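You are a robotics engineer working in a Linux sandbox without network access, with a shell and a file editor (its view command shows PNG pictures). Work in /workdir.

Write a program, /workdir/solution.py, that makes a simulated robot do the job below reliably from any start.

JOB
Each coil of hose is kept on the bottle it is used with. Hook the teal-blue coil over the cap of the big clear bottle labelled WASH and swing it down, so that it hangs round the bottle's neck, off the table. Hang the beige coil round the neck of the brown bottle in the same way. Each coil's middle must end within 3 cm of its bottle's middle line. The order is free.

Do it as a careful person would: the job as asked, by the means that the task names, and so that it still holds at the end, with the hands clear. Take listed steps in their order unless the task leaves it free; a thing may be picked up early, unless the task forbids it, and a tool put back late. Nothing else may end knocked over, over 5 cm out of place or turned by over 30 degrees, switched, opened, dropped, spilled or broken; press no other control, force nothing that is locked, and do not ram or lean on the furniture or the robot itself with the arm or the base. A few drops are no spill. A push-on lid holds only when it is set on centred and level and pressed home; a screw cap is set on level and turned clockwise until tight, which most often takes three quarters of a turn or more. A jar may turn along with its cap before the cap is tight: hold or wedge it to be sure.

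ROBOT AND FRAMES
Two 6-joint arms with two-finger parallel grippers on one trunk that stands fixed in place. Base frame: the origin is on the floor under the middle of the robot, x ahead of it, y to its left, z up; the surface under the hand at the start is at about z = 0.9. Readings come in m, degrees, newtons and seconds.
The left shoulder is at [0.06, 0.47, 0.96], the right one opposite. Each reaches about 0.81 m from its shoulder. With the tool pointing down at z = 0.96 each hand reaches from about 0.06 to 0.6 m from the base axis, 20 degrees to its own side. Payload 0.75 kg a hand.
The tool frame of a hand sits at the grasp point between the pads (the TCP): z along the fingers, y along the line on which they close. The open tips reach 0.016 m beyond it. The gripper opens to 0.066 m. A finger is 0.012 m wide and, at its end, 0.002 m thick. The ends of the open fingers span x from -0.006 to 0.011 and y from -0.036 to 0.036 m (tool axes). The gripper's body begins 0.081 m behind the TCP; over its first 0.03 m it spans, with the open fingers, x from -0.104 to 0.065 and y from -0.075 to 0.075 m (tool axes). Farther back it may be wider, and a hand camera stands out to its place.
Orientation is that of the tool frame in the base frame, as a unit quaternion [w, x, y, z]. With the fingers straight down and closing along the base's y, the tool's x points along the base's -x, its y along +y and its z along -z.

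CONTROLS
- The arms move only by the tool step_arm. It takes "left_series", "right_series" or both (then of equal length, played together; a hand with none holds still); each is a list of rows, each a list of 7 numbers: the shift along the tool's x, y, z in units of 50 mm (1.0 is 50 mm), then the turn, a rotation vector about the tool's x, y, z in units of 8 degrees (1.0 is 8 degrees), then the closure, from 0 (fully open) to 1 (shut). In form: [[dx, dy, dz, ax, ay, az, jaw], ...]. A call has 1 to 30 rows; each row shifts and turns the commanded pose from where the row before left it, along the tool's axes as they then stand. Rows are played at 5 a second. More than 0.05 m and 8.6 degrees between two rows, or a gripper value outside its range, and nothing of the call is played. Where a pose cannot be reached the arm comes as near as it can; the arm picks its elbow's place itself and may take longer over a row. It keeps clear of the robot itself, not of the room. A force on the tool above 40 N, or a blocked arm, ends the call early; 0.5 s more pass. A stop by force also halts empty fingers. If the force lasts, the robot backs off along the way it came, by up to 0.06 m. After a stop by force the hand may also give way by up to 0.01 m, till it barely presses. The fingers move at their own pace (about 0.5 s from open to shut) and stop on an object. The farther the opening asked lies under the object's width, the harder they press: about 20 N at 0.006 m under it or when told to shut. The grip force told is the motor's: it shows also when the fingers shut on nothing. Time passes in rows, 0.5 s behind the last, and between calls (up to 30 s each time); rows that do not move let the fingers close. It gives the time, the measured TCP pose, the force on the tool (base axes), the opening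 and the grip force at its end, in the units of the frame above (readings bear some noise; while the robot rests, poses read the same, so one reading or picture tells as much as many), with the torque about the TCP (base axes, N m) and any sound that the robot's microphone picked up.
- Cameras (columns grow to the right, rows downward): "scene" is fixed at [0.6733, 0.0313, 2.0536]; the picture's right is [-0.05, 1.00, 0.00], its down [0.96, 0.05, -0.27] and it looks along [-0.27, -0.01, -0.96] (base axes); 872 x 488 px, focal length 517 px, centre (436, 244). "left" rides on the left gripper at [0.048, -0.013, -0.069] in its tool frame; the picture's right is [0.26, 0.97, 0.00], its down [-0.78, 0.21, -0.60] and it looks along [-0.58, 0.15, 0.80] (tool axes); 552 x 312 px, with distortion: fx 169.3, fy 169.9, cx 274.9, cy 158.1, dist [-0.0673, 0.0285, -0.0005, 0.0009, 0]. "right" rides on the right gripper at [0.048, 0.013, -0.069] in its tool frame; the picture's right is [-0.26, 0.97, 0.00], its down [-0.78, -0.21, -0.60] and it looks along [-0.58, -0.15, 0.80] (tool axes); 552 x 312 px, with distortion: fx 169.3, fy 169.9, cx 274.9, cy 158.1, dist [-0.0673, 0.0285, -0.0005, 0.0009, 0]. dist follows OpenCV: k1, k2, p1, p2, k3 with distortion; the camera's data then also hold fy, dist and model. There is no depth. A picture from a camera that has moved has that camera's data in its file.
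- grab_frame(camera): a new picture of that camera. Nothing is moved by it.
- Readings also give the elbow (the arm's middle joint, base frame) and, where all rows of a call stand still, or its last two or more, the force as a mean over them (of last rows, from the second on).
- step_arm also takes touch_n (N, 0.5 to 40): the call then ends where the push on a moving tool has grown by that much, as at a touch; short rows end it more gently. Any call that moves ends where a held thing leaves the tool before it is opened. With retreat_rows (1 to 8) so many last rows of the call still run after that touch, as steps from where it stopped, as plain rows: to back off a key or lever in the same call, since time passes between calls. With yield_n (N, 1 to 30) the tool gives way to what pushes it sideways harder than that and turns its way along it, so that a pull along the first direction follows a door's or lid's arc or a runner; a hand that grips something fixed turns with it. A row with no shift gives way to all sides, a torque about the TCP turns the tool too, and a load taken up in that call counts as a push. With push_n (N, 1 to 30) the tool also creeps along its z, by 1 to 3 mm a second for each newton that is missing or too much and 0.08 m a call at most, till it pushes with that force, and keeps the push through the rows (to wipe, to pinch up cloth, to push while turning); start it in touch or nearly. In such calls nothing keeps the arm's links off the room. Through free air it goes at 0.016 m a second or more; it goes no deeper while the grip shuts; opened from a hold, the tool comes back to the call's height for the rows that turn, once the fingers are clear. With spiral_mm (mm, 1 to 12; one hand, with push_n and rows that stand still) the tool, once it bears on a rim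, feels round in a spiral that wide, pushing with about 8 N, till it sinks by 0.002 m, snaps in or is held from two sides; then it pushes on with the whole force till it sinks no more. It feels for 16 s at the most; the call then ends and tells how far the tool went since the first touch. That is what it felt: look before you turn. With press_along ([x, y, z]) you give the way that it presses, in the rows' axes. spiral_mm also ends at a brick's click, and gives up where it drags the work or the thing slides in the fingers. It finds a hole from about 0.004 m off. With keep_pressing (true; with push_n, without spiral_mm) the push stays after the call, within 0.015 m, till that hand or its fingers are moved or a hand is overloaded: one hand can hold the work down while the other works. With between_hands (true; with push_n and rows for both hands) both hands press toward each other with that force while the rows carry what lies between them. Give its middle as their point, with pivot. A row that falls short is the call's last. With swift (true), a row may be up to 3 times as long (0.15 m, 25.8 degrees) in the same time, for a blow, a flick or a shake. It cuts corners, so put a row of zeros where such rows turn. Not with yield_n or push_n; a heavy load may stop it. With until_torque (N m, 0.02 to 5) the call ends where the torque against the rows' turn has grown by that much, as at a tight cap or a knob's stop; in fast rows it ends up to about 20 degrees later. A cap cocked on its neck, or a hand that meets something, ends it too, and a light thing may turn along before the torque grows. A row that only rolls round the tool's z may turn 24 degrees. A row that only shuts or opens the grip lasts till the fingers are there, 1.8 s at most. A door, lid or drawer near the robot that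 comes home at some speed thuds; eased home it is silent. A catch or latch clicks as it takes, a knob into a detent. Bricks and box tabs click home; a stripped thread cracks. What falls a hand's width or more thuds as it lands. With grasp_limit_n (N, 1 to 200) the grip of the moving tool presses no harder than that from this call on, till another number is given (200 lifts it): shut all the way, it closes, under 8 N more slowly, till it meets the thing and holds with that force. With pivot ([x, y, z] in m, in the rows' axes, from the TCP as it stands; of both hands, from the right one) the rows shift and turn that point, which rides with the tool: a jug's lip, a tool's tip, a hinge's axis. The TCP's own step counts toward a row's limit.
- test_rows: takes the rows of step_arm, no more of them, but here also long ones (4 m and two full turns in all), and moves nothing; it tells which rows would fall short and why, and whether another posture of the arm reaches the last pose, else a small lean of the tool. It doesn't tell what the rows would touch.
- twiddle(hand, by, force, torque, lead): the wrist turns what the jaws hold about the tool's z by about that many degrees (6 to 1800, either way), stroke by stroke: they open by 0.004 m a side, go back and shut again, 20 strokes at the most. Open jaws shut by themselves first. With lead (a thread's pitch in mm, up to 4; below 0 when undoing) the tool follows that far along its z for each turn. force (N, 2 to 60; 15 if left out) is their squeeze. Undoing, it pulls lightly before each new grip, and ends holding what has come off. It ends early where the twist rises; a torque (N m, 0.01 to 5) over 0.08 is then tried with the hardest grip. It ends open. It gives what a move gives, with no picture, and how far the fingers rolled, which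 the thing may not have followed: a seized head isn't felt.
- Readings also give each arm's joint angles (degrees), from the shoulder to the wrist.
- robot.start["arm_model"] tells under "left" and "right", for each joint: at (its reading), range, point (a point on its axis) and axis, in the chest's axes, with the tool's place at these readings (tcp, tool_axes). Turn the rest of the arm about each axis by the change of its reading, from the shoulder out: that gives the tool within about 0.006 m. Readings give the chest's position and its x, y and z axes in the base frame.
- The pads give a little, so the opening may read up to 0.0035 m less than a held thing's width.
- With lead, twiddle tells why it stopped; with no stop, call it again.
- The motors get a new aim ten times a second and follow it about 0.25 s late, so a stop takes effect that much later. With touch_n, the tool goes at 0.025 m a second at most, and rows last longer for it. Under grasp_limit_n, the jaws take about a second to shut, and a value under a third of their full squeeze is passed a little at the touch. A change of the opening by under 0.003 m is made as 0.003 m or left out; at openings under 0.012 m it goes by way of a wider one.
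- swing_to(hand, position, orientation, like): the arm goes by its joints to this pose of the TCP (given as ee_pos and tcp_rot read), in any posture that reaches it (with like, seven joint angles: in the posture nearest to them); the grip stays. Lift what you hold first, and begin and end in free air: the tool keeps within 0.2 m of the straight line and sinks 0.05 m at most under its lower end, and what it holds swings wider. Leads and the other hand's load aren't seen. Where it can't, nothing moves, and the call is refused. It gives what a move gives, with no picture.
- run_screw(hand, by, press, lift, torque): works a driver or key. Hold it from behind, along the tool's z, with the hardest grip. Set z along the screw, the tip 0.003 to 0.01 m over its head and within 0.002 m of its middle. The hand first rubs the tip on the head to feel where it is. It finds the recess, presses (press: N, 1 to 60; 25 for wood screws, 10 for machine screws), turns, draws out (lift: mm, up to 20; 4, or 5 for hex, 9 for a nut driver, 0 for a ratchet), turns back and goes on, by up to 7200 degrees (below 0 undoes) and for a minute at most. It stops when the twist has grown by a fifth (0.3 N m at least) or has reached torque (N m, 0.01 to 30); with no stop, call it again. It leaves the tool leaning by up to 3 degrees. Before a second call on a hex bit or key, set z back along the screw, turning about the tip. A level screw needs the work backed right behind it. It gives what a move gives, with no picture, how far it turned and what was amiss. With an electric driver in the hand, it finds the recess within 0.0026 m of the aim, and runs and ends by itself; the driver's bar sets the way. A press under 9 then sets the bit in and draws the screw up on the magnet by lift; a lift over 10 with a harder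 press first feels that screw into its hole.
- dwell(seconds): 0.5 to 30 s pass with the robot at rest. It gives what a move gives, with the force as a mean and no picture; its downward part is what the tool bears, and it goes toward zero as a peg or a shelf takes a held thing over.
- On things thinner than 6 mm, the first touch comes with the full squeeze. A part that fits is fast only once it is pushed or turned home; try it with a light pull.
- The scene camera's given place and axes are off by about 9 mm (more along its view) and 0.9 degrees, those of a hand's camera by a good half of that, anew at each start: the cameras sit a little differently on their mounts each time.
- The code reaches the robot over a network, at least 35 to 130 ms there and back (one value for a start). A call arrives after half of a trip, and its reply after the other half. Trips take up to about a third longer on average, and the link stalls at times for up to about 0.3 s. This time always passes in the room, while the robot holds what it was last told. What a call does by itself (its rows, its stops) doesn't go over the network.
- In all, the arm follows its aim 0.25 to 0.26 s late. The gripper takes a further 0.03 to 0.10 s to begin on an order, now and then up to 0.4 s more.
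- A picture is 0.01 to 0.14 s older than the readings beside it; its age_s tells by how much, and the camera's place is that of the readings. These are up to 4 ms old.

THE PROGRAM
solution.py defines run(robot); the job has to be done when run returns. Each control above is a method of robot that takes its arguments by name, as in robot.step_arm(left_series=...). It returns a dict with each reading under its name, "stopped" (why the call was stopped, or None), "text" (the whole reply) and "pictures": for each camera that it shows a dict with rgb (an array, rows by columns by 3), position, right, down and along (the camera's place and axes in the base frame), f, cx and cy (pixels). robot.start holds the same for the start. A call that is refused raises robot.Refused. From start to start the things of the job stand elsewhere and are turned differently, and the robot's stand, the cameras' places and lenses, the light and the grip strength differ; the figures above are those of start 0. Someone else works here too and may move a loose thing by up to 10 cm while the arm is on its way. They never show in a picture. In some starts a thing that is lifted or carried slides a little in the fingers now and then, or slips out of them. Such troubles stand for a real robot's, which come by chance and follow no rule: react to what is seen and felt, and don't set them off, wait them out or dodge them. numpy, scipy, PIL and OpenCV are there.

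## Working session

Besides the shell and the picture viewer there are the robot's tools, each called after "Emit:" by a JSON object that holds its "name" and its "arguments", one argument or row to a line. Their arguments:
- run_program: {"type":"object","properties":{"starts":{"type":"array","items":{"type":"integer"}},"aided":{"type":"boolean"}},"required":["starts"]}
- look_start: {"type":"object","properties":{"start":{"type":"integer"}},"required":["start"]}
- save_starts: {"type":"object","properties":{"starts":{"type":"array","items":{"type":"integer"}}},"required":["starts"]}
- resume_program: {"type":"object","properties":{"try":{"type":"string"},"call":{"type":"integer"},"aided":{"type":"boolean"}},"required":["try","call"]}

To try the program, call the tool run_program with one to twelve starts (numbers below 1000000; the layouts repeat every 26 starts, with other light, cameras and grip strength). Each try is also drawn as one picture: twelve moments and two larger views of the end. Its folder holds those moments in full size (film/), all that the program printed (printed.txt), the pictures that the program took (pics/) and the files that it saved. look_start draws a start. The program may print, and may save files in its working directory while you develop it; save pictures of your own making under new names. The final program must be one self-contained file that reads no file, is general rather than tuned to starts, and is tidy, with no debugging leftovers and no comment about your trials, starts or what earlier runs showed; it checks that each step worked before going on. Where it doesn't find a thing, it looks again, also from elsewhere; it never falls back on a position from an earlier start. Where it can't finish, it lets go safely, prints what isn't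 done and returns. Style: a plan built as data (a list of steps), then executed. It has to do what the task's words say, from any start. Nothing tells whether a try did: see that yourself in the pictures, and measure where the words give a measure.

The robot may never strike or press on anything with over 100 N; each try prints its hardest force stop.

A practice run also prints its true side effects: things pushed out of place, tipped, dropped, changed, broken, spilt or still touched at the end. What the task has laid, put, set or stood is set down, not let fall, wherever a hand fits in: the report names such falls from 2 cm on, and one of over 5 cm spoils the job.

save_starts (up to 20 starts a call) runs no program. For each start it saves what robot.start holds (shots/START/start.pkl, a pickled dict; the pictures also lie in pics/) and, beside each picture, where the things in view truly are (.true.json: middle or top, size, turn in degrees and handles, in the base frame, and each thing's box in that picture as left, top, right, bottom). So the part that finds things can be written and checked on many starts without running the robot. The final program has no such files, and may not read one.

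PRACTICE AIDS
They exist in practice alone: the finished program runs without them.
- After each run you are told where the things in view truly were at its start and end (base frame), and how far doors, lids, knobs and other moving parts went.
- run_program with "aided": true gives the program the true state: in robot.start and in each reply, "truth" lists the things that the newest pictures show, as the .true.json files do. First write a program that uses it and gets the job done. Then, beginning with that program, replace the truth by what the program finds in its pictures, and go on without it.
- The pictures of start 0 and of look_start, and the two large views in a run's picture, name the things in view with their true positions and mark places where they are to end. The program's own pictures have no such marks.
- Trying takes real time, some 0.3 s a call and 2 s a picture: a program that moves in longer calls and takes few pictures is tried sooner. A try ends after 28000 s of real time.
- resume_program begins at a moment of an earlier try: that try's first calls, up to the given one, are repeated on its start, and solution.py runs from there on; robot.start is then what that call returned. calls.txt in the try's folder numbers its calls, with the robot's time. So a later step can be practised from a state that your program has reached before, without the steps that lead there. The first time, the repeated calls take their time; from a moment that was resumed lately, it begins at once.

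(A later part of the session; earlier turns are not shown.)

```bash
cd /workdir && ls && cat build.sh && wc -l src/*.py && cat src/p1_geometry.py src/p2_vision.py
```

```text
__pycache__
build.sh
pics
runs
shots
solution.py
src
src_v1
start0
tmp
#!/bin/sh
cd /workdir
cat src/p1_geometry.py src/p2_vision.py src/p3_arm.py src/p4_room.py src/p5_plan.py src/p6_job.py > solution.py
[ "$1" = dev ] && cat src/dev.py >> solution.py
[ -n "$2" ] && cat "$2" >> solution.py
python -m py_compile solution.py && wc -l solution.py
   83 src/dev.py
  265 src/p1_geometry.py
  234 src/p2_vision.py
  236 src/p3_arm.py
  200 src/p4_room.py
  221 src/p5_plan.py
  267 src/p6_job.py
 1506 total
"""Hang each coil of hose round the neck of its bottle.

The scene camera finds the things. A hand's camera measures the coil before it is taken and as it
sits in the fingers; the scene camera then lines the held coil up with the cap.
Lengths are in metres and angles in radians; places are in the base frame unless named otherwise.
"""
from collections import Counter
from copy import copy
from dataclasses import dataclass, field, replace
from functools import cache
from itertools import dropwhile, product

import cv2
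import numpy as np
from scipy.interpolate import make_interp_spline
from scipy.ndimage import map_coordinates
from scipy.optimize import minimize
from scipy.spatial.transform import Rotation

DEG = np.pi / 180
UP = np.array([0.0, 0.0, 1.0])
BENCH_Z = 0.9


class Setback(Exception):
    """A step did not work out; the task it belongs to has to be taken up again."""


# ---------------------------------------------------------------- geometry

def unit(v):
    return v / np.maximum(np.linalg.norm(v, axis=-1, keepdims=True), 1e-12)


def length(v):
    return float(np.linalg.norm(v))


def about(axis, angle):
    """Rotation matrices about a coordinate axis (0, 1 or 2)."""
    angle = np.asarray(angle, float)
    i, j = (axis + 1) % 3, (axis + 2) % 3
    matrix = np.zeros(angle.shape + (3, 3))
    matrix[..., axis, axis] = 1
    matrix[..., i, i] = matrix[..., j, j] = np.cos(angle)
    matrix[..., j, i] = np.sin(angle)
    matrix[..., i, j] = -np.sin(angle)
    return matrix


def turn(rotation_vector):
    return Rotation.from_rotvec(rotation_vector).as_matrix()


def turn_vector(matrix):
    return Rotation.from_matrix(matrix).as_rotvec()


def turn_between(a, b):
    """The smallest rotation that takes the unit vector a to the unit vector b."""
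    axis = np.cross(a, b)
    return turn(unit(axis) * np.arctan2(length(axis), a @ b))


@dataclass(frozen=True)
class Pose:
    """A place p and axes R; both may carry leading batch dimensions."""
    p: np.ndarray
    R: np.ndarray = field(default_factory=lambda: np.eye(3))

    def __matmul__(self, other):
        return Pose(self.p + (self.R @ other.p[..., None])[..., 0], self.R @ other.R)

    def __getitem__(self, index):
        return Pose(self.p[index], self.R[index])

    def inverse(self):
        back = np.swapaxes(self.R, -1, -2)
        return Pose(-(back @ self.p[..., None])[..., 0], back)

    def carry(self, points):
        return points @ np.swapaxes(self.R, -1, -2) + self.p[..., None, :]

    def shifted(self, by):
        return Pose(self.p + by, self.R)

    @property
    def axis(self):
        return self.R[..., 2]

    @property
    def lean(self):
        return np.arccos(np.clip(self.R[..., 2, 2], -1, 1))


def grid(*axes):
    """All combinations of the given values, one to a row."""
    return np.array(list(product(*axes)), float)


def between(a, b, count):
    """`count` evenly spaced poses from just after a up to b."""
    share = np.linspace(0, 1, count + 1)[1:, None]
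    return Pose(a.p + share * (b.p - a.p), turn(share * turn_vector(b.R @ a.R.T)) @ a.R)


def pairings(outer, inner):
    """Every pose of `outer` followed by every one of `inner`, along the first batch dimension."""
    pairs = outer[(slice(None),) + (None,) * (inner.p.ndim - 1)] @ inner
    return Pose(pairs.p.reshape(-1, *inner.p.shape[1:]), pairs.R.reshape(-1, *inner.R.shape[1:]))


def shifts(xs, ys, zs):
    places = grid(xs, ys, zs)
    return Pose(places, np.tile(np.eye(3), (len(places), 1, 1)))


def turns_about(pivot, turns):
    return Pose(pivot - turns @ pivot, turns)


def angle_between(a, b):
    return length(turn_vector(a.R.T @ b.R))


def ring_points(radius, count, z=0.0):
    angle = np.arange(count) * 2 * np.pi / count
    return np.c_[radius * np.cos(angle), radius * np.sin(angle), np.full(count, z)]


def rounded_box(r0, r1, z0, z1, corner):
    """A rectangle with round corners in the (radius, height) plane, anticlockwise."""
    centres = [(r1 - corner, z0 + corner), (r1 - corner, z1 - corner),
               (r0 + corner, z1 - corner), (r0 + corner, z0 + corner)]
    return [(r + corner * np.cos(a), z + corner * np.sin(a))
            for k, (r, z) in enumerate(centres) for a in np.linspace(k - 1, k, 13) * np.pi / 2]


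class Surface:
    """Points and outward normals of a profile turned about the z axis.
    One that can hide a part of its own outline comes with its signed distance."""

    def __init__(self, profile, distance=None, around=160, spacing=0.003):
        profile = np.asarray(profile, float)
        self.distance = distance
        places, normals = [], []
        for a, b in zip(profile[:-1], profile[1:]):
            count = int(np.ceil(length(b - a) / spacing))
            for k in range(count):
                places.append(a + (b - a) * (k + 0.5) / count)
                normals.append(unit(np.array([b[1] - a[1], a[0] - b[0]])))
        outward = ring_points(1.0, around)[:, None]
        self.points, self.normals = ((v[:, :1] * outward + v[:, 1:] * UP).reshape(-1, 3)
                                     for v in (np.array(places), np.array(normals)))


class Solid:
    """Signed distance to an upright solid of revolution that stands on the bench."""
    CELL, REACH, HEIGHT = 0.001, 0.25, 0.45

    def __init__(self, profile):
        profile = np.asarray(profile, float)
        cells = np.stack(np.mgrid[0:self.REACH:self.CELL, 0:self.HEIGHT:self.CELL], -1)
        distance = np.full(cells.shape[:2], np.inf)
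        for a, b in zip(profile[:-1], profile[1:]):
            share = np.clip((cells - a) @ (b - a) / ((b - a) @ (b - a)), 0, 1)
            distance = np.minimum(distance, np.linalg.norm(cells - a - share[..., None] * (b - a), axis=-1))
        inside = cells[..., 0] < np.interp(cells[..., 1], profile[:, 1], profile[:, 0], right=0)
        self.table = np.where(inside, -distance, distance)

    def __call__(self, offsets):
        index = np.stack([np.hypot(offsets[..., 0], offsets[..., 1]), offsets[..., 2]]) / self.CELL
        return map_coordinates(self.table, index, order=1, mode="nearest")


# ---------------------------------------------------------------- the things

def ramp(value, low, high):
    return np.clip((value - low) / (high - low), 0, 1)


def excess(a, b):
    return (a - b) / (a + b + 0.04)


def is_teal(r, g, b):
    return ramp(excess(b, r), 0.1, 0.22) * ramp((g - r) / (np.abs(b - r) + 0.01), 0.3, 0.38)


def is_blue(r, g, b):
    return ramp(excess(b, r), 0.1, 0.22) * ramp((g - r) / (np.abs(b - r) + 0.01), 0.46, 0.39)


def is_beige(r, g, b):
    return ramp(excess(g, b), 0.03, 0.06) * ramp(np.abs(excess(r, g) - 0.015), 0.07, 0.04) * ramp(g, 0.25, 0.4)


def is_brown(r, g, b):
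    return ramp(excess(r, g), 0.04, 0.09) * ramp(r, 0.55, 0.42)


def is_black(r, g, b):
    return ramp(np.abs(excess(r, g)) + np.abs(excess(b, g)), 0.13, 0.07) * ramp(g, 0.7, 0.58)


def is_dark(r, g, b):
    return ramp(r + g + b, 1.35, 0.95)


@dataclass(frozen=True, eq=False)
class Part:
    """A piece of one colour. Its outline is where the channel mix `contrast` drops."""
    surface: Surface
    colour: callable
    contrast: tuple


@dataclass(frozen=True, eq=False)
class Thing:
    """Something to be found. A coil's frame is at its middle, a bottle's under its foot."""
    name: str
    parts: tuple
    distance: callable      # from points in its own frame to its skin
    marks: np.ndarray       # points that a camera has to see to measure it
    rest: float             # height of its frame when it is on the bench
    seen_at: float = 0.0    # height of its coloured patch in its own frame
    top: float = 0.0


COIL_RADIUS, COIL_HALF_WIDTH, COIL_HALF_HEIGHT, HOSE_RADIUS = 0.055, 0.0075, 0.008, 0.0045


def coil_distance(local):
    across = np.abs(np.hypot(local[..., 0], local[..., 1]) - COIL_RADIUS) - COIL_HALF_WIDTH + HOSE_RADIUS
    along = np.abs(local[..., 2]) - COIL_HALF_HEIGHT + HOSE_RADIUS
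    return np.hypot(np.maximum(across, 0), np.maximum(along, 0)) - HOSE_RADIUS


COIL_SECTION = rounded_box(COIL_RADIUS - COIL_HALF_WIDTH, COIL_RADIUS + COIL_HALF_WIDTH,
                           -COIL_HALF_HEIGHT, COIL_HALF_HEIGHT, HOSE_RADIUS)
COIL_SURFACE = Surface(COIL_SECTION + COIL_SECTION[:1], coil_distance)
BROWN_SHOULDER = [(0.048, 0.1), (0.048, 0.125), (0.0474, 0.134), (0.046, 0.142), (0.0438, 0.15), (0.0408, 0.158),
                  (0.036, 0.166), (0.03, 0.174), (0.0225, 0.182), (0.017, 0.186)]
BROWN_CAP = rounded_box(0, 0.0212, 0.204, 0.223, 0.002)[:26]
BROWN_SOLID = Solid([(0.048, 0.0), *BROWN_SHOULDER, (0.017, 0.203), (0.0217, 0.204), (0.0217, 0.223), (0, 0.2231)])
WASH_CAP = rounded_box(0, 0.0236, 0.188, 0.2105, 0.002)[:26]
WASH_SOLID = Solid([(0.0505, 0.0), (0.0505, 0.128), (0.048, 0.142), (0.042, 0.155), (0.032, 0.168), (0.022, 0.178),
                    (0.022, 0.186), (0.0255, 0.187), (0.0255, 0.211), (0, 0.2111)])
COIL_LINE = ring_points(COIL_RADIUS, 24)
COIL_CORNERS = np.insert(COIL_SECTION[::4], 1, 0, axis=1)
COIL_REST, COIL_SEAT = 0.013, 0.149    # height of a coil's middle on the bench, and on a bottle's shoulder

TEAL_COIL = Thing("teal-blue coil", (Part(COIL_SURFACE, is_teal, (-1, 0, 1)),),
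                  coil_distance, COIL_LINE, BENCH_Z + COIL_REST)
BEIGE_COIL = Thing("beige coil", (Part(COIL_SURFACE, is_beige, (1, 1, -2)),),
                   coil_distance, COIL_LINE, BENCH_Z + COIL_REST)
WASH_BOTTLE = Thing("WASH bottle", (Part(Surface(WASH_CAP), is_blue, (-1, 0, 1)),),
                    WASH_SOLID, ring_points(0.026, 16, 0.205), BENCH_Z, seen_at=0.205, top=0.211)
BROWN_BOTTLE = Thing("brown bottle", (Part(Surface(BROWN_SHOULDER, BROWN_SOLID), is_brown, (1, -1.5, -0.5)),
                                      Part(Surface(BROWN_CAP), is_black, (-2, 1.5, 0))),
                     BROWN_SOLID, ring_points(0.023, 16, 0.218), BENCH_Z, seen_at=0.14, top=0.223)
COILS, BOTTLES = (TEAL_COIL, BEIGE_COIL), (WASH_BOTTLE, BROWN_BOTTLE)
PAIRS = tuple(zip(COILS, BOTTLES))


# ---------------------------------------------------------------- seeing

SURE = 0.42     # score from which a sighting counts
CLEAN = 0.8     # support from which there is no need to search on
ALOFT_SLACK = (0.01, 0.01, 0.008, 0.15, 0.15, 0.001)


class View:
    """One picture, white-balanced on the bench, with the pose of its camera."""

    def __init__(self, picture, white=None):
        self.rgb = picture["rgb"].astype(np.float32)
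        self.height, self.width = self.rgb.shape[:2]
        axes = np.array([picture[name] for name in ("right", "down", "along")], float).T
        self.pose = Pose(np.array(picture["position"], float), Rotation.from_matrix(axes).as_matrix())
        self.focal = np.array([picture["f"], picture.get("fy", picture["f"])])
        self.centre = np.array([picture["cx"], picture["cy"]])
        self.lens = np.array(picture.get("dist", np.zeros(5)), float)
        self.hidden = np.zeros((self.height, self.width), np.uint8)
        self.white = self._bench_white(white)
        self.rgb /= self.white
        self._colours = {}

    def _bench_white(self, before):
        pixels = self.project(grid(np.arange(0.3, 0.75, 0.01), np.arange(-0.5, 0.6, 0.01), [BENCH_Z]))
        seen = self.sample(self.rgb, pixels[self.shows(pixels)])
        seen = seen[(seen.min(1) > 0.75 * seen.max(1)) & (seen.min(1) > 110)]
        if len(seen) < 150:
            return np.full(3, 220, np.float32) if before is None else before
        level = seen.sum(1)
        bright = np.median(seen[level >= np.median(level)], 0)
        unclipped = seen[(seen.max(1) < 248) & (level > 0.7 * bright.sum())]
        if len(unclipped) < 100:
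            return bright
        tint = np.median(unclipped / unclipped.mean(1, keepdims=True), 0)
        return (tint * bright.mean()).astype(np.float32)

    def project(self, points):
        """Points to pixels; what lies behind the camera or far aside lands far outside the picture."""
        local = (points - self.pose.p) @ self.pose.R
        depth = np.maximum(local[..., 2], 1e-4)
        x, y = local[..., 0] / depth, local[..., 1] / depth
        r2, xy = np.minimum(x * x + y * y, 4.0), np.clip(x * y, -2, 2)
        k1, k2, p1, p2, k3 = self.lens
        gain = 1 + r2 * (k1 + r2 * (k2 + r2 * k3))
        u = x * gain + 2 * p1 * xy + p2 * (r2 + 2 * np.minimum(x * x, 4))
        v = y * gain + 2 * p2 * xy + p1 * (r2 + 2 * np.minimum(y * y, 4))
        return np.stack([u, v], -1) * self.focal + self.centre

    def on_level(self, pixel, z):
        """Where the ray through a pixel meets the level z, or None."""
        matrix = np.array([[self.focal[0], 0, self.centre[0]], [0, self.focal[1], self.centre[1]], [0, 0, 1]])
        x, y = cv2.undistortPoints(np.array([[pixel]], float), matrix, self.lens)[0, 0]
        ray = self.pose.R @ [x, y, 1]
        far = (z - self.pose.p[2]) / ray[2]
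        return self.pose.p + far * ray if far > 0 else None

    def shows(self, pixels):
        inside = np.all((pixels > 2) & (pixels < [self.width - 3, self.height - 3]), -1)
        index = np.where(inside[..., None], pixels, 0).round().astype(int)
        return inside & (self.hidden[index[..., 1], index[..., 0]] == 0)

    def share_shown(self, points):
        return self.shows(self.project(points)).mean(-1)

    def hide(self, points, margin):
        """Leave out of all fits the part of the picture that this convex body covers."""
        pixels = self.project(points)
        pixels = pixels[np.abs(pixels).max(1) < 5000]
        if len(pixels) > 2:
            hull = cv2.convexHull(pixels.round().astype(np.int32))
            cv2.fillConvexPoly(self.hidden, hull, 1)
            cv2.polylines(self.hidden, [hull], True, 1, 2 * margin + 1)

    def hide_coil(self, pose):
        sections = pose.carry(about(2, np.linspace(0, 2 * np.pi, 25)).dot(COIL_CORNERS.T).swapaxes(1, 2))
        for pair in zip(sections[:-1], sections[1:]):
            self.hide(np.vstack(pair), 2)

    @staticmethod
    def sample(image, pixels):
        index = np.stack([pixels[..., 1], pixels[..., 0]])
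        if image.ndim == 2:
            return map_coordinates(image, index, order=1, mode="nearest")
        return np.stack([map_coordinates(image[..., k], index, order=1, mode="nearest") for k in range(3)], -1)

    def maps(self, colour, contrast):
        """How much each pixel is of the colour, and the channel mix that shows its edges."""
        if colour not in self._colours:
            smooth = cv2.GaussianBlur(self.rgb, (0, 0), 0.8)
            self._colours[colour] = colour(*cv2.split(smooth)), smooth @ np.array(contrast, np.float32)
        return self._colours[colour]

    def pixel_size(self, points):
        return np.maximum((points - self.pose.p) @ self.pose.axis, 0.02) / self.focal[0]

    def outline(self, surface, pose):
        """Evenly spread points, with normals, where the line of sight grazes the surface."""
        eye = (self.pose.p - pose.p) @ pose.R
        slant = np.abs(np.sum(unit(surface.points - eye) * surface.normals, 1))
        grazing = np.flatnonzero(slant < 0.08)
        grazing = grazing[np.argsort(slant[grazing])]
        cells = np.floor(self.project(pose.carry(surface.points[grazing])) / 3) @ [1, 1e5]
        chosen = grazing[np.unique(cells, return_index=True)[1]]
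        points, normals = surface.points[chosen], surface.normals[chosen]
        if surface.distance:
            beside = points + 0.002 * normals
            rays = beside[:, None] + np.linspace(-0.12, 0.12, 49)[:, None] * unit(beside - eye)[:, None]
            bare = surface.distance(rays).min(1) > 0
            points, normals = points[bare], normals[bare]
        return pose.carry(points), normals @ pose.R.T

    def edges(self, points, normals, colour, contrast, reach):
        """For outline points: how far out along its normal the edge lies (nan if there is none
        within `reach` pixels), and whether the picture can show that point."""
        likeness, mix = self.maps(colour, contrast)
        size = self.pixel_size(points)
        steps = np.arange(-reach - 3, reach + 3.1, 0.5)
        pixels = self.project(points[:, None] + (steps * size[:, None])[..., None] * normals[:, None])
        shown, like, level = self.shows(pixels), self.sample(likeness, pixels), self.sample(mix, pixels)
        inside, outside = np.maximum(like[:, 2:-10], like[:, :-12]), like[:, 12:]
        drop = level[:, 4:-8] - level[:, 8:-4]
        score = np.where(shown[:, 2:-10] & shown[:, 10:-2] & (inside > 0.5) & (outside < 0.5), drop, 0)
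        best = np.clip(np.argmax(score * (1 - 0.5 * (steps[6:-6] / reach) ** 2), 1), 1, score.shape[1] - 2)
        rows = np.arange(len(points))
        before, peak, after = (drop[rows, best + k] for k in (-1, 0, 1))
        fraction = np.clip((after - before) / np.maximum(4 * peak - 2 * before - 2 * after, 1e-6), -1, 1)
        offset = (steps[6:-6][best] + 0.5 * fraction) * size
        middle = len(steps) // 2
        return np.where(score[rows, best] > 0.025, offset, np.nan), shown[:, middle - 4] & shown[:, middle + 4]


@dataclass
class Sighting:
    pose: Pose
    support: float      # share of the outline in view that lies on edges of the picture
    shown: float        # share of the outline that is in view
    count: int

    @property
    def score(self):
        return self.support * np.sqrt(self.shown) * min(self.count / 20, 1)


def settle(measure, pose, slack, reaches):
    """Move a pose till the outline that `measure(pose, reach)` gives lies on the picture's edges.
    `slack` is how far it is expected to move: along x, y, z and about x, y, z."""
    start, slack = pose, np.asarray(slack, float)
    for reach in reaches:
        points, normals, size, offset, shown = measure(pose, reach)
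        found = ~np.isnan(offset)
        slope = (np.c_[normals, np.cross(points - pose.p, normals)] / size[:, None] * slack)[found]
        miss = (offset / size)[found]
        gone = np.r_[pose.p - start.p, turn_vector(pose.R @ start.R.T)] / slack
        step, weight = np.zeros(6), np.ones(len(miss))
        for spread in (reach, reach / 2, reach / 4, reach / 4):
            weight = 0.3 / (1 + ((miss - slope @ step) / max(spread, 0.7)) ** 2) ** 2
            step = np.linalg.solve(slope.T * weight @ slope + np.eye(6), slope.T @ (weight * miss) - gone)
        pose = Pose(pose.p + step[:3] * slack[:3], turn(step[3:] * slack[3:]) @ pose.R)
    count = int(np.sum(np.abs(miss - slope @ step) < 1.5))
    return Sighting(pose, count / max(shown.sum(), count, 1), shown.sum() / max(len(shown), 1), count)


def fit(view, thing, pose, slack):
    def measure(at, within):
        columns = []
        for part in thing.parts:
            points, normals = view.outline(part.surface, at)
            columns.append((points, normals, view.pixel_size(points),
                            *view.edges(points, normals, part.colour, part.contrast, within)))
        return [np.concatenate(column) for column in zip(*columns)]

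    reach = int(np.clip(0.009 / view.pixel_size(pose.p + thing.seen_at * UP), 6, 12))
    return settle(measure, pose, slack, (reach, reach, reach, max(reach // 2, 4), 4, 3, 3))


def filling(view, colour, contrast, points, normals, moves, depth):
    """For each move of an outline: by how much more the colour shows inside it than outside."""
    likeness, _ = view.maps(colour, contrast)
    pick = np.linspace(0, len(points) - 1, min(len(points), 120)).astype(int)
    inner, outer = (view.project(moves.carry(points[pick] + side * normals[pick])) for side in (-depth, depth))
    step = view.sample(likeness, inner) - view.sample(likeness, outer)
    return np.sum(step * (view.shows(inner) & view.shows(outer)), 1) / max(len(pick), 1)


def best_move(view, thing, pose, moves):
    score = sum(filling(view, part.colour, part.contrast, *view.outline(part.surface, pose), moves, 0.005)
                for part in thing.parts)
    return moves[np.argmax(score)] @ pose


def seek(view, thing, pose, radius, slack):
    """Fit the thing where its colours fill its outline best, within `radius` of a pose."""
    span = np.linspace(-radius, radius, 21)
    return fit(view, thing, best_move(view, thing, pose, shifts(span, span, [0])), slack)


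def seek_aloft(view, coil, pose, radius):
    """The same for a coil that is off the bench and may be tilted any way."""
    span, near, leans = np.linspace(-radius, radius, 21), np.linspace(-0.012, 0.012, 7), np.linspace(-28, 28, 5) * DEG
    pose = best_move(view, coil, Pose(pose.p), shifts(span, span, [0]))
    moves = pairings(shifts(near, near, [0]), turns_about(pose.p, turn(grid(leans, leans, [0]))))
    return fit(view, coil, best_move(view, coil, pose, moves), ALOFT_SLACK)


def patches(view, thing):
    """Poses on the bench for the largest patches of the thing's colour."""
    part = thing.parts[0]
    mask = ((view.maps(part.colour, part.contrast)[0] > 0.5) & (view.hidden == 0)).astype(np.uint8)
    if thing in BOTTLES:
        mask = cv2.morphologyEx(mask, cv2.MORPH_OPEN, np.ones((5, 5), np.uint8))
    _, _, stats, centres = cv2.connectedComponentsWithStats(mask)
    poses = []
    for area, centre in sorted(zip(stats[1:, cv2.CC_STAT_AREA], map(tuple, centres[1:])), reverse=True):
        place = view.on_level(centre, thing.rest + thing.seen_at)
        if place is not None and 0.15 < place[0] < 0.9 and abs(place[1]) < 0.9:
            if 2e-4 < area * view.pixel_size(place) ** 2 < 0.05:
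                poses.append(Pose(np.r_[place[:2], thing.rest]))
    return poses[:8]


def locate(view, thing, guess, slack, elsewhere=()):
    """A sighting of the thing near the guess, else wherever the picture shows it, else None."""
    def search(pose, radius):
        if pose.p[2] > thing.rest + 0.02:
            return seek_aloft(view, thing, pose, radius)
        return seek(view, thing, pose, radius, slack)

    found = [] if guess is None else [search(guess, 0.03)]
    if not (found and found[0].score > SURE and found[0].support > CLEAN):
        found += [search(pose, 0.05) for pose in (*patches(view, thing), *elsewhere)]
    return max((seen for seen in found if seen.score > SURE), key=lambda seen: seen.score, default=None)
```

```bash
cd /workdir && cat src/p3_arm.py src/p4_room.py
```

```text
# ---------------------------------------------------------------- the arm

UPPER_ARM, FOREARM, HAND = 0.3058, 0.3, 0.1997
FLANGE = np.array([[0.0, 0, 1], [0, 1, 0], [-1, 0, 0]])
JOINT_LOW = np.array([-125, -60, 18, -165, 12, -167]) * DEG
JOINT_HIGH = np.array([125, 78, 150, 165, 120, 167]) * DEG
JOINT_SPARE = 6 * DEG                                          # how far past these a joint can still go
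JOINT_LAG = np.array([0.25, 0.6, 0.35, 0.2, 0.2, 0.2]) * DEG    # how far friction keeps a joint behind its aim
FULL_OPENING = 0.066
WALL_WIDTHS = (0.008, 0.03)                                    # openings that mean a coil's wall is held

# A finger's sections in the tool frame: z, least and greatest x, inner and outer face from the pad.
FINGER = np.array([(0.0165, -0.0015, 0.0082, 0.0, 0.001), (0.004, -0.006, 0.011, 0.001, 0.0065),
                   (-0.008, -0.01, 0.013, 0.002, 0.012), (-0.02, -0.014, 0.016, 0.003, 0.017),
                   (-0.032, -0.018, 0.022, 0.004, 0.023), (-0.044, -0.022, 0.027, 0.005, 0.025),
                   (-0.056, -0.026, 0.028, 0.005, 0.026), (-0.068, -0.028, 0.028, 0.005, 0.027)])
# The rest of the hand as balls: x, y, z and radius.
HAND_BALLS = np.vstack([grid([-0.033, 0, 0.033], np.linspace(-0.075, 0.075, 7), [-0.081], [0]),
                        grid([-0.033, 0.033], [-0.075, 0.075], [-0.112], [0]),
                        grid([-0.105], [-0.022, 0.022], [-0.0955], [0]),
                        grid([-0.115], [-0.022, 0.022], [-0.131], [0]),
                        grid([0.054], [-0.012, 0.012], [-0.078, -0.1], [0.015]),
                        [(-0.088, 0, -0.122, 0.028), (-0.05, 0, -0.125, 0.025),
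                         (0, 0, -0.13, 0.04), (0, 0, -0.165, 0.04)]])
# The arm as balls: the share of the way from wrist (0) over elbow (1) to shoulder (2), and radius.
ARM_BALLS = np.array([(0, 0.045), (0.15, 0.045), (0.3, 0.045), (0.45, 0.04), (0.6, 0.035), (0.75, 0.04),
                      (0.88, 0.05), (1, 0.05), (1.3, 0.05)])
FINGER_POINTS = 10 * len(FINGER)


def finger_points(opening, side):
    return np.array([(x, side * (opening / 2 + y), z) for z, low, high, inner, outer in FINGER
                     for x, y in ((low, inner), (high, inner), (low, outer), (high, outer), ((low + high) / 2, outer))])


@cache
def hand_balls(opening):
    fingers = np.vstack([finger_points(opening, side) for side in (-1, 1)])
    return np.vstack([np.c_[fingers, np.zeros(len(fingers))], HAND_BALLS])


def finger_outline(eye):
    """Points and outward normals along the edges of the open fingers, seen from `eye` in the tool frame."""
    points, normals = [], []
    for side in (-1, 1):
        upper, lower = np.array([0.0082, side * 0.0332, 0.0164]), np.array([-0.0015, side * 0.0327, 0.0156])
        for start, edge, share in ((upper, 0.028 * np.array([0.2, side * 0.44, -1]), np.linspace(0.06, 1, 20)),
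                                   (upper, lower - upper, np.linspace(0.25, 0.75, 6)),
                                   (lower, 0.04 * np.array([-0.343, side * 0.09, -1]), np.linspace(0.06, 1, 20))):
            normal = unit(np.cross(edge, start - eye))
            normal *= np.sign(normal @ (start - [0, side * 0.037, -0.004]))
            points.extend(start + share[:, None] * edge)
            normals.extend([normal] * len(share))
    return np.array(points), np.array(normals)


def true_mount(view):
    """The hand camera's pose on the tool, from a picture of the open fingers posed in the tool frame."""
    def measure(at, reach):
        points, normals = finger_outline((at.inverse() @ view.pose).p)
        points, normals = at.carry(points), normals @ at.R.T
        return points, normals, view.pixel_size(points), *view.edges(points, normals, is_dark, darkness, reach)

    darkness = (-1 / 3,) * 3
    moves = shifts(*[np.linspace(-0.016, 0.016, 13)] * 3)
    score = filling(view, is_dark, darkness, *finger_outline(view.pose.p), moves, 0.0025)
    fingers = settle(measure, moves[np.argmax(score - 200 * np.sum(moves.p ** 2, 1))],
                     [0.01] * 3 + [0.007] * 3, (10, 10, 6, 4, 3, 3))
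    return fingers.pose.inverse() @ view.pose if fingers.support > 0.6 else view.pose


class Arm:
    """One arm with its gripper and camera. Tool poses are best guesses of the truth: the readings,
    put right by what the camera has last shown of their tilt and height."""

    def __init__(self, robot, side):
        self.robot, self.side, self.reading = robot, side, robot.start
        self.shoulder = np.add(robot.start["chest position"], robot.start["arm_model"][side]["point"][1])
        self.skew, self.lift = np.eye(3), 0.0
        self.home = self.aim = self.joints
        self.heading = np.zeros(6)
        self.asked_opening = FULL_OPENING
        self.load = None    # the coil in the hand
        self.held = None    # its pose in the tool frame, with its x axis toward the fingers
        self.eye = View(robot.start["pictures"][side])
        self.given_mount = self.eye.pose = self.read_tool.inverse() @ self.eye.pose
        self.eye.pose = true_mount(self.eye)

    @property
    def read_tool(self):
        w, x, y, z = self.reading[f"{self.side}_tcp_rot"]
        return Pose(np.array(self.reading[f"{self.side}_ee_pos"]), Rotation.from_quat([x, y, z, w]).as_matrix())

    @property
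    def tool(self):
        return self._put_right(self.read_tool)

    @property
    def joints(self):
        return self.joints_for(self.tool)

    @property
    def opening(self):
        return round(self.reading[f"{self.side}_finger_gap"], 3)

    @property
    def grips_wall(self):
        return self.asked_opening == 0 and WALL_WIDTHS[0] < self.opening < WALL_WIDTHS[1]

    def hold(self, load, held):
        self.load, self.held = load, held

    def _put_right(self, read):
        return Pose(read.p + self.lift * UP, read.R @ self.skew)

    def _chain(self, joints):
        q = np.moveaxis(joints, -1, 0)
        upper = about(2, q[0]) @ about(1, q[1] - np.pi / 2)
        fore = upper @ about(1, q[2])
        hand = fore @ about(0, q[3]) @ about(1, q[4]) @ about(0, q[5])
        elbow = self.shoulder + UPPER_ARM * upper[..., 0]
        wrist = elbow + FOREARM * fore[..., 0]
        return elbow, wrist, Pose(wrist + HAND * hand[..., 0], hand @ FLANGE)

    def tool_at(self, joints):
        return self._put_right(self._chain(joints)[2])

    def joints_for(self, tool):
        """Elbow-up joint angles; a pose out of reach gives a straight elbow."""
        axes = tool.R @ self.skew.T
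        x, y, z = np.moveaxis(tool.p - self.lift * UP - HAND * axes[..., 2] - self.shoulder, -1, 0)
        out = np.hypot(x, y)
        yaw = np.arctan2(y, x)
        bend = np.arccos(np.clip((out ** 2 + z ** 2 - UPPER_ARM ** 2 - FOREARM ** 2) / (2 * UPPER_ARM * FOREARM), -1, 1))
        lean = np.arctan2(out, z) - np.arctan2(FOREARM * np.sin(bend), UPPER_ARM + FOREARM * np.cos(bend))
        m = np.swapaxes(about(2, yaw) @ about(1, lean + bend - np.pi / 2), -1, -2) @ axes @ FLANGE.T
        return np.stack([yaw, lean, bend, np.arctan2(m[..., 1, 0], -m[..., 2, 0]),
                         np.arccos(np.clip(m[..., 0, 0], -1, 1)), np.arctan2(m[..., 0, 1], m[..., 0, 2])], -1)

    def balls(self, joints, opening, held=None):
        """Centres and radii of balls that stand for the fingers, the hand, a held coil and the arm, in this order."""
        elbow, wrist, read = self._chain(joints)
        hand = hand_balls(opening)
        if held is not None:
            hand = np.vstack([hand, np.c_[held.carry(COIL_LINE), np.full(len(COIL_LINE), 0.011)]])
        share = ARM_BALLS[:, :1]
        links = (wrist[..., None, :] + np.minimum(share, 1) * (elbow - wrist)[..., None, :]
                 + np.maximum(share - 1, 0) * (self.shoulder - elbow)[..., None, :])
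        return np.concatenate([self._put_right(read).carry(hand[:, :3]), links], -2), np.r_[hand[:, 3], ARM_BALLS[:, 1]]

    def sight(self, opening, held=None):
        """The hand camera in the tool frame, with what the fingers and a held coil cover."""
        view = copy(self.eye)
        view.hidden = np.zeros_like(view.hidden)
        for side in (-1, 1):
            points = finger_points(opening, side)
            for first in range(0, len(points) - 5, 5):
                view.hide(points[first:first + 10], 3)
        if held is not None:
            view.hide_coil(held)
        return view

    def view(self):
        view = View(self.robot.grab_frame(camera=self.side)["pictures"][self.side], self.eye.white)
        view.pose = self._put_right(view.pose @ self.given_mount.inverse()) @ self.eye.pose
        view.hidden = self.sight(self.opening, self.held).hidden
        return view

    def level(self, seen, rest):
        """Learn the readings' tilt and height from a thing that stands upright at the height `rest`.
        Gives the thing's pose as it follows from them."""
        tool, fix = self.tool, turn_between(seen.axis, UP)
        place = tool.p + fix @ (seen.p - tool.p)
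        self.skew = self.skew @ tool.R.T @ fix @ tool.R
        self.lift += rest - place[2]
        return Pose(np.r_[place[:2], rest])

    def _play(self, rows):
        jaw = 1 - self.asked_opening / FULL_OPENING
        for first in range(0, len(rows), 30):
            series = [[*map(float, row), jaw] for row in rows[first:first + 30]]
            self.reading = self.robot.step_arm(**{f"{self.side}_series": series})
            if self.reading["stopped"] or "out of reach" in self.reading["text"]:
                self.aim, self.heading = self.joints, np.zeros(6)
                raise Setback(f"the {self.side} arm ended its move early: {self.reading['stopped'] or 'out of reach'}")
            if self.load and not self.grips_wall:
                raise Setback(f"the {self.load.name} has left the {self.side} hand")

    def set_opening(self, opening):
        self.asked_opening = opening
        self._play(np.zeros((3, 6)))

    def _follow(self, path, pace):
        """Play a joint path, each joint led by its friction in the way that it turns."""
        path = np.vstack([self.joints, path])
        path = np.vstack([np.linspace(a, b, 2 + int(np.abs(b - a).max() / (0.3 * DEG)))
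                          for a, b in zip(path[:-1], path[1:])])
        aims = [self.aim]
        for step in np.diff(path, axis=0):
            heading = np.clip(self.heading + step / (0.15 * DEG), -1, 1)
            aims.append(aims[-1] + step + JOINT_LAG * (heading - self.heading))
            self.heading = heading
        aims = np.array(aims)
        aims[:, 2] = np.maximum(aims[:, 2], 8 * DEG)
        tools = self._chain(aims)[2]
        steps = tools[:-1].inverse() @ tools[1:]
        effort = np.max([np.linalg.norm(steps.p, axis=1) / 0.045, np.linalg.norm(turn_vector(steps.R), axis=1) / (8 * DEG),
                         np.abs(np.diff(aims, axis=0)).max(1) / (10 * DEG)], 0)
        covered = np.r_[0, np.cumsum(effort)]
        time = np.linspace(0, 1, 3 + int(1.5 * covered[-1] / pace))
        aims = np.stack([np.interp(covered[-1] * time ** 2 * (3 - 2 * time), covered, q) for q in aims.T], 1)
        tools = self._chain(aims)[2]
        steps = tools[:-1].inverse() @ tools[1:]
        self.aim = aims[-1]
        self._play(np.c_[steps.p / 0.05, turn_vector(steps.R) / (8 * DEG)])

    def move(self, path, pace=1.0, tolerance=0.004):
        """Follow a joint path, then make up what the soft joints have left of it."""
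        goal = self.tool_at(path[-1])
        self._follow(path, pace)
        for _ in range(3):
            if length(self.tool.p - goal.p) < tolerance and angle_between(self.tool, goal) < DEG + 5 * tolerance:
                return
            self._follow(path[-1:], pace)
        if length(self.tool.p - goal.p) > 0.012:
            raise Setback(f"the {self.side} hand does not get to its place")

    def glide(self, *goals, tolerance=0.002):
        """Take the tool slowly, in straight lines, through these poses."""
        legs = zip((self.tool, *goals[:-1]), goals)
        path = np.vstack([self.joints_for(between(a, b, 6)) for a, b in legs])
        if np.any((path < JOINT_LOW - JOINT_SPARE) | (path > JOINT_HIGH + JOINT_SPARE)):
            raise Setback(f"the {self.side} arm cannot reach the next pose")
        self.move(path, 0.3, tolerance)


# ---------------------------------------------------------------- the room

SCENE_SLACK = (0.01, 0.01, 0.002, 0.02, 0.02, 0.001)
ANCHOR_SLACK = (0.01, 0.01, 0.0005, 0.04, 0.04, 0.001)
HAND_SLACK = (0.012, 0.012, 0.008, 0.06, 0.06, 0.001)
GRIP_SLACK = (0.006, 0.006, 0.006, 0.15, 0.15, 0.001)
PINCH = np.array([0.003, 0.0, 0.006])    # where the pads meet a coil's wall, in the tool frame
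SAFE_Z = BENCH_Z + max(bottle.top for bottle in BOTTLES) + 0.025
OPEN_DEPTH = 0.6                         # beyond this, and beyond the job's things, fittings overhang the bench
CLUTTER_HEIGHT, CLUTTER_CELL, CLUTTER_CORNER = 0.09, 0.01, np.array([0.0, -0.8])
TOO_COSTLY = 30.0


def squeeze(gap, margin):
    """The cost of a gap narrower than its margin: mild at first, forbidding near a touch."""
    lack = np.maximum(1 - gap / margin, 0)
    return 4 * lack ** 2 + 1000 * np.maximum(lack - 0.7, 0) ** 2


def standing(thing, seen, tolerance):
    """The upright pose on the bench that a sighting means, or None if it is too tilted or too far off it."""
    place = seen.p + thing.seen_at * (seen.axis - UP)
    if seen.lean < 12 * DEG and abs(place[2] - thing.rest) < tolerance:
        return Pose(np.r_[place[:2], thing.rest])
    return None


def aloft(seen):
    return Pose(seen.p, turn_between(UP, seen.axis))


class Room:
    """What is known of the things on the bench. A coil in a hand belongs to that arm instead."""

    def __init__(self, robot, arms):
        self.robot, self.arms = robot, arms
        self.poses = {}                  # where each was last seen; it stays an obstacle there
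        self.lost = {*COILS, *BOTTLES}   # those that have to be looked for
        self.overseen = set()            # those that the scene camera has seen where they now are
        self.in_view = set()             # those that it saw in its last picture
        self.scene_turn = np.eye(3)      # what makes the scene camera agree with the arm
        self.aimed = False               # whether its last picture has renewed that
        self.depths = None               # least and greatest x of the things as they were first found
        self.mishaps = []                # tool poses at which a step has failed
        self.strange = np.zeros(robot.start["pictures"]["scene"]["rgb"].shape[:2], np.float32)
        self.clutter = np.zeros((100, 160), np.float32)

    def place(self, thing, pose):
        """Note where the thing is. Tells whether that is news."""
        moved = thing not in self.poses or length(pose.p - self.poses[thing].p) > 0.025
        if moved:
            self.overseen.discard(thing)
        self.poses[thing] = pose
        self.lost.discard(thing)
        return moved

    def lose(self, thing):
        self.lost.add(thing)
        self.overseen.discard(thing)

    def without(self, thing):
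        other = copy(self)
        other.poses = {key: pose for key, pose in self.poses.items() if key is not thing}
        return other

    def seat(self, bottle):
        return self.poses[bottle].shifted(COIL_SEAT * UP)

    def seats(self, thing):
        return [self.seat(bottle) for bottle in BOTTLES if bottle in self.poses and thing in COILS]

    def hangs(self, coil, bottle):
        if self.lost & {coil, bottle}:
            return False
        offset = self.poses[coil].p - self.seat(bottle).p
        return length(offset[:2]) < 0.025 and abs(offset[2]) < 0.03

    def sight(self, thing, view):
        """The thing's pose as a hand camera's view shows it, or None."""
        seen = locate(view, thing, self.poses.get(thing), HAND_SLACK, self.seats(thing))
        return seen and seen.pose

    def survey(self, anchor=None):
        """Bring the poses up to date by the scene camera, and give the things that have moved or gone.
        The camera is first put right by a held coil, or by an anchor that a hand camera has just measured."""
        view = View(self.robot.grab_frame(camera="scene")["pictures"]["scene"])
        view.pose = Pose(view.pose.p, self.scene_turn @ view.pose.R)
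        carried = {arm.load: arm.tool @ arm.held for arm in self.arms if arm.load}
        known = {anchor: self.poses[anchor]} if anchor else carried
        self._hide_arms(view)
        self.aimed = any(self._aim_scene_camera(view, thing, pose) for thing, pose in known.items())
        if anchor:
            self.poses.update(known)
        self._hide_arms(view)
        for pose in carried.values():
            view.hide_coil(pose)
        self.in_view = set()
        changed = [thing for thing in BOTTLES + COILS if thing not in known and self._update(view, thing)]
        if self.depths is None and self.poses:
            self.depths = np.percentile([pose.p[0] for pose in self.poses.values()], [0, 100])
        self._map_clutter(view)
        return changed

    def _hide_arms(self, view):
        view.hidden[:] = 0
        ways = np.vstack([np.eye(3), -np.eye(3)])
        for arm in self.arms:
            centres, radii = arm.balls(arm.joints, arm.opening)
            skin, hand = centres[:, None] + radii[:, None, None] * ways, -len(ARM_BALLS)
            for piece in (skin[:FINGER_POINTS], skin[FINGER_POINTS:hand], skin[hand:-1], skin[-2:]):
                view.hide(piece.reshape(-1, 3), 3)

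    def _aim_scene_camera(self, view, thing, pose):
        """Turn the camera so that it shows the thing at this pose; all that it has placed goes along."""
        seen = seek(view, thing, pose, 0.04, ANCHOR_SLACK)
        if seen.support < CLEAN or seen.score < 0.55:
            return False
        eye = view.pose.p
        given, true = (at.p + thing.seen_at * at.axis for at in (seen.pose, pose))
        fix = turn_between(unit(given - eye), unit(true - eye))
        self.scene_turn = fix @ self.scene_turn
        view.pose = Pose(eye, fix @ view.pose.R)
        for other in self.overseen:
            ray = self.poses[other].p + other.seen_at * UP - eye
            turned = fix @ ray
            self.poses[other] = self.poses[other].shifted(turned * ray[2] / turned[2] - ray)
        if self.depths is not None:
            self.depths += true[0] - given[0]
        return True

    def _update(self, view, thing):
        before = self.poses.get(thing)
        seen = locate(view, thing, before, SCENE_SLACK, self.seats(thing))
        if seen is None:
            gone = thing in self.overseen and view.share_shown(before.carry(thing.marks)) > 0.9
            if gone:
                self.lose(thing)
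            return gone
        pose = standing(thing, seen.pose, 0.02) or aloft(seen.pose)
        if thing in self.overseen and seen.shown < 0.7 and length(pose.p - before.p) < 0.008:
            pose = before
        moved = self.place(thing, pose)
        self.overseen.add(thing)
        self.in_view.add(thing)
        return moved

    def _map_clutter(self, view):
        """Whatever is not bare bench in the scene picture counts as a low obstacle."""
        for thing, pose in self.poses.items():
            view.hide(pose.carry(np.vstack([ring_points(0.064, 16, z) for z in (-COIL_REST, thing.top)])), 3)
        smooth = cv2.GaussianBlur(view.rgb, (0, 0), 2)
        self.strange = np.where(view.hidden, self.strange, smooth.min(2) < 0.6).astype(np.float32)
        cells = np.stack(np.indices(self.clutter.shape), -1) * CLUTTER_CELL + CLUTTER_CORNER
        taken = view.sample(self.strange, view.project(np.insert(cells, 2, BENCH_Z, axis=2)))
        self.clutter = cv2.GaussianBlur(cv2.dilate(taken, np.ones((3, 3))), (0, 0), 1)

    def clutter_at(self, places):
        cells = (places[..., :2] - CLUTTER_CORNER) / CLUTTER_CELL
        return map_coordinates(self.clutter, np.moveaxis(cells, -1, 0), order=1)

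    def hazard(self, arm, joints, opening, held=None, near=()):
        """The cost of how close postures come to things (to those in `near` they are meant to),
        to the fittings over the back of the bench and, with a held coil, to its front edge."""
        centres, radii = arm.balls(joints, opening, held)
        height = centres[..., 2] - radii - BENCH_Z
        fingers, others = np.split(height, [FINGER_POINTS], -1)
        cost = squeeze(np.minimum(fingers.min(-1) + 0.018, others.min(-1)), 0.02)
        for thing, pose in self.poses.items():
            gap = (thing.distance((centres - pose.p) @ pose.R) - radii).min(-1)
            cost += squeeze(gap, 0.008 if thing in near else 0.035)
        cost += 10 * (self.clutter_at(centres) * ramp(height, CLUTTER_HEIGHT, 0)).max(-1) ** 2
        front, back = (0, 0) if self.depths is None else self.depths
        beyond = np.maximum(centres[..., 0] + radii - max(back, OPEN_DEPTH), 0) * ramp(height + 2 * radii, 0.06, 0.11)
        cost += (beyond.max(-1) / 0.012) ** 2
        if held is not None:
            cost += (np.maximum(front - (arm.tool_at(joints) @ held).p[..., 0], 0) / 0.025) ** 2
        return cost

    def ill_luck(self, tools):
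        """The cost of trying again what has failed."""
        return sum(3 * np.exp(-np.sum((tools.p - bad.p) ** 2, -1) / 0.06 ** 2 - 4 * np.sum((tools.R - bad.R) ** 2, (-1, -2)))
                   for bad in self.mishaps)


def measure_in_hand(arm, view):
    """Find how the coil sits in the fingers. Gives the angle by which it has slipped."""
    coil, before, pinch = arm.load, arm.tool @ arm.held, arm.tool @ Pose(PINCH)
    view.hidden = arm.sight(arm.opening).hidden
    turns = turn(grid(np.arange(-42, 43, 7), np.arange(-28, 29, 7), np.arange(-21, 22, 7)) * DEG)
    best = best_move(view, coil, before, turns_about(pinch.p, before.R @ turns @ before.R.T))
    seen = max((fit(view, coil, pose, GRIP_SLACK) for pose in (before, best)), key=lambda sighting: sighting.score)
    at_wall = (seen.pose.inverse() @ pinch).p
    if seen.support < 0.5 or seen.count < 50 or coil.distance(at_wall) > 0.015:
        raise Setback(f"the {coil.name} does not show in the hand")
    now = seen.pose @ Pose(np.zeros(3), about(2, np.arctan2(at_wall[1], at_wall[0])))
    arm.hold(coil, arm.tool.inverse() @ now)
    view.hide_coil(now)
    return angle_between(before, now)
```

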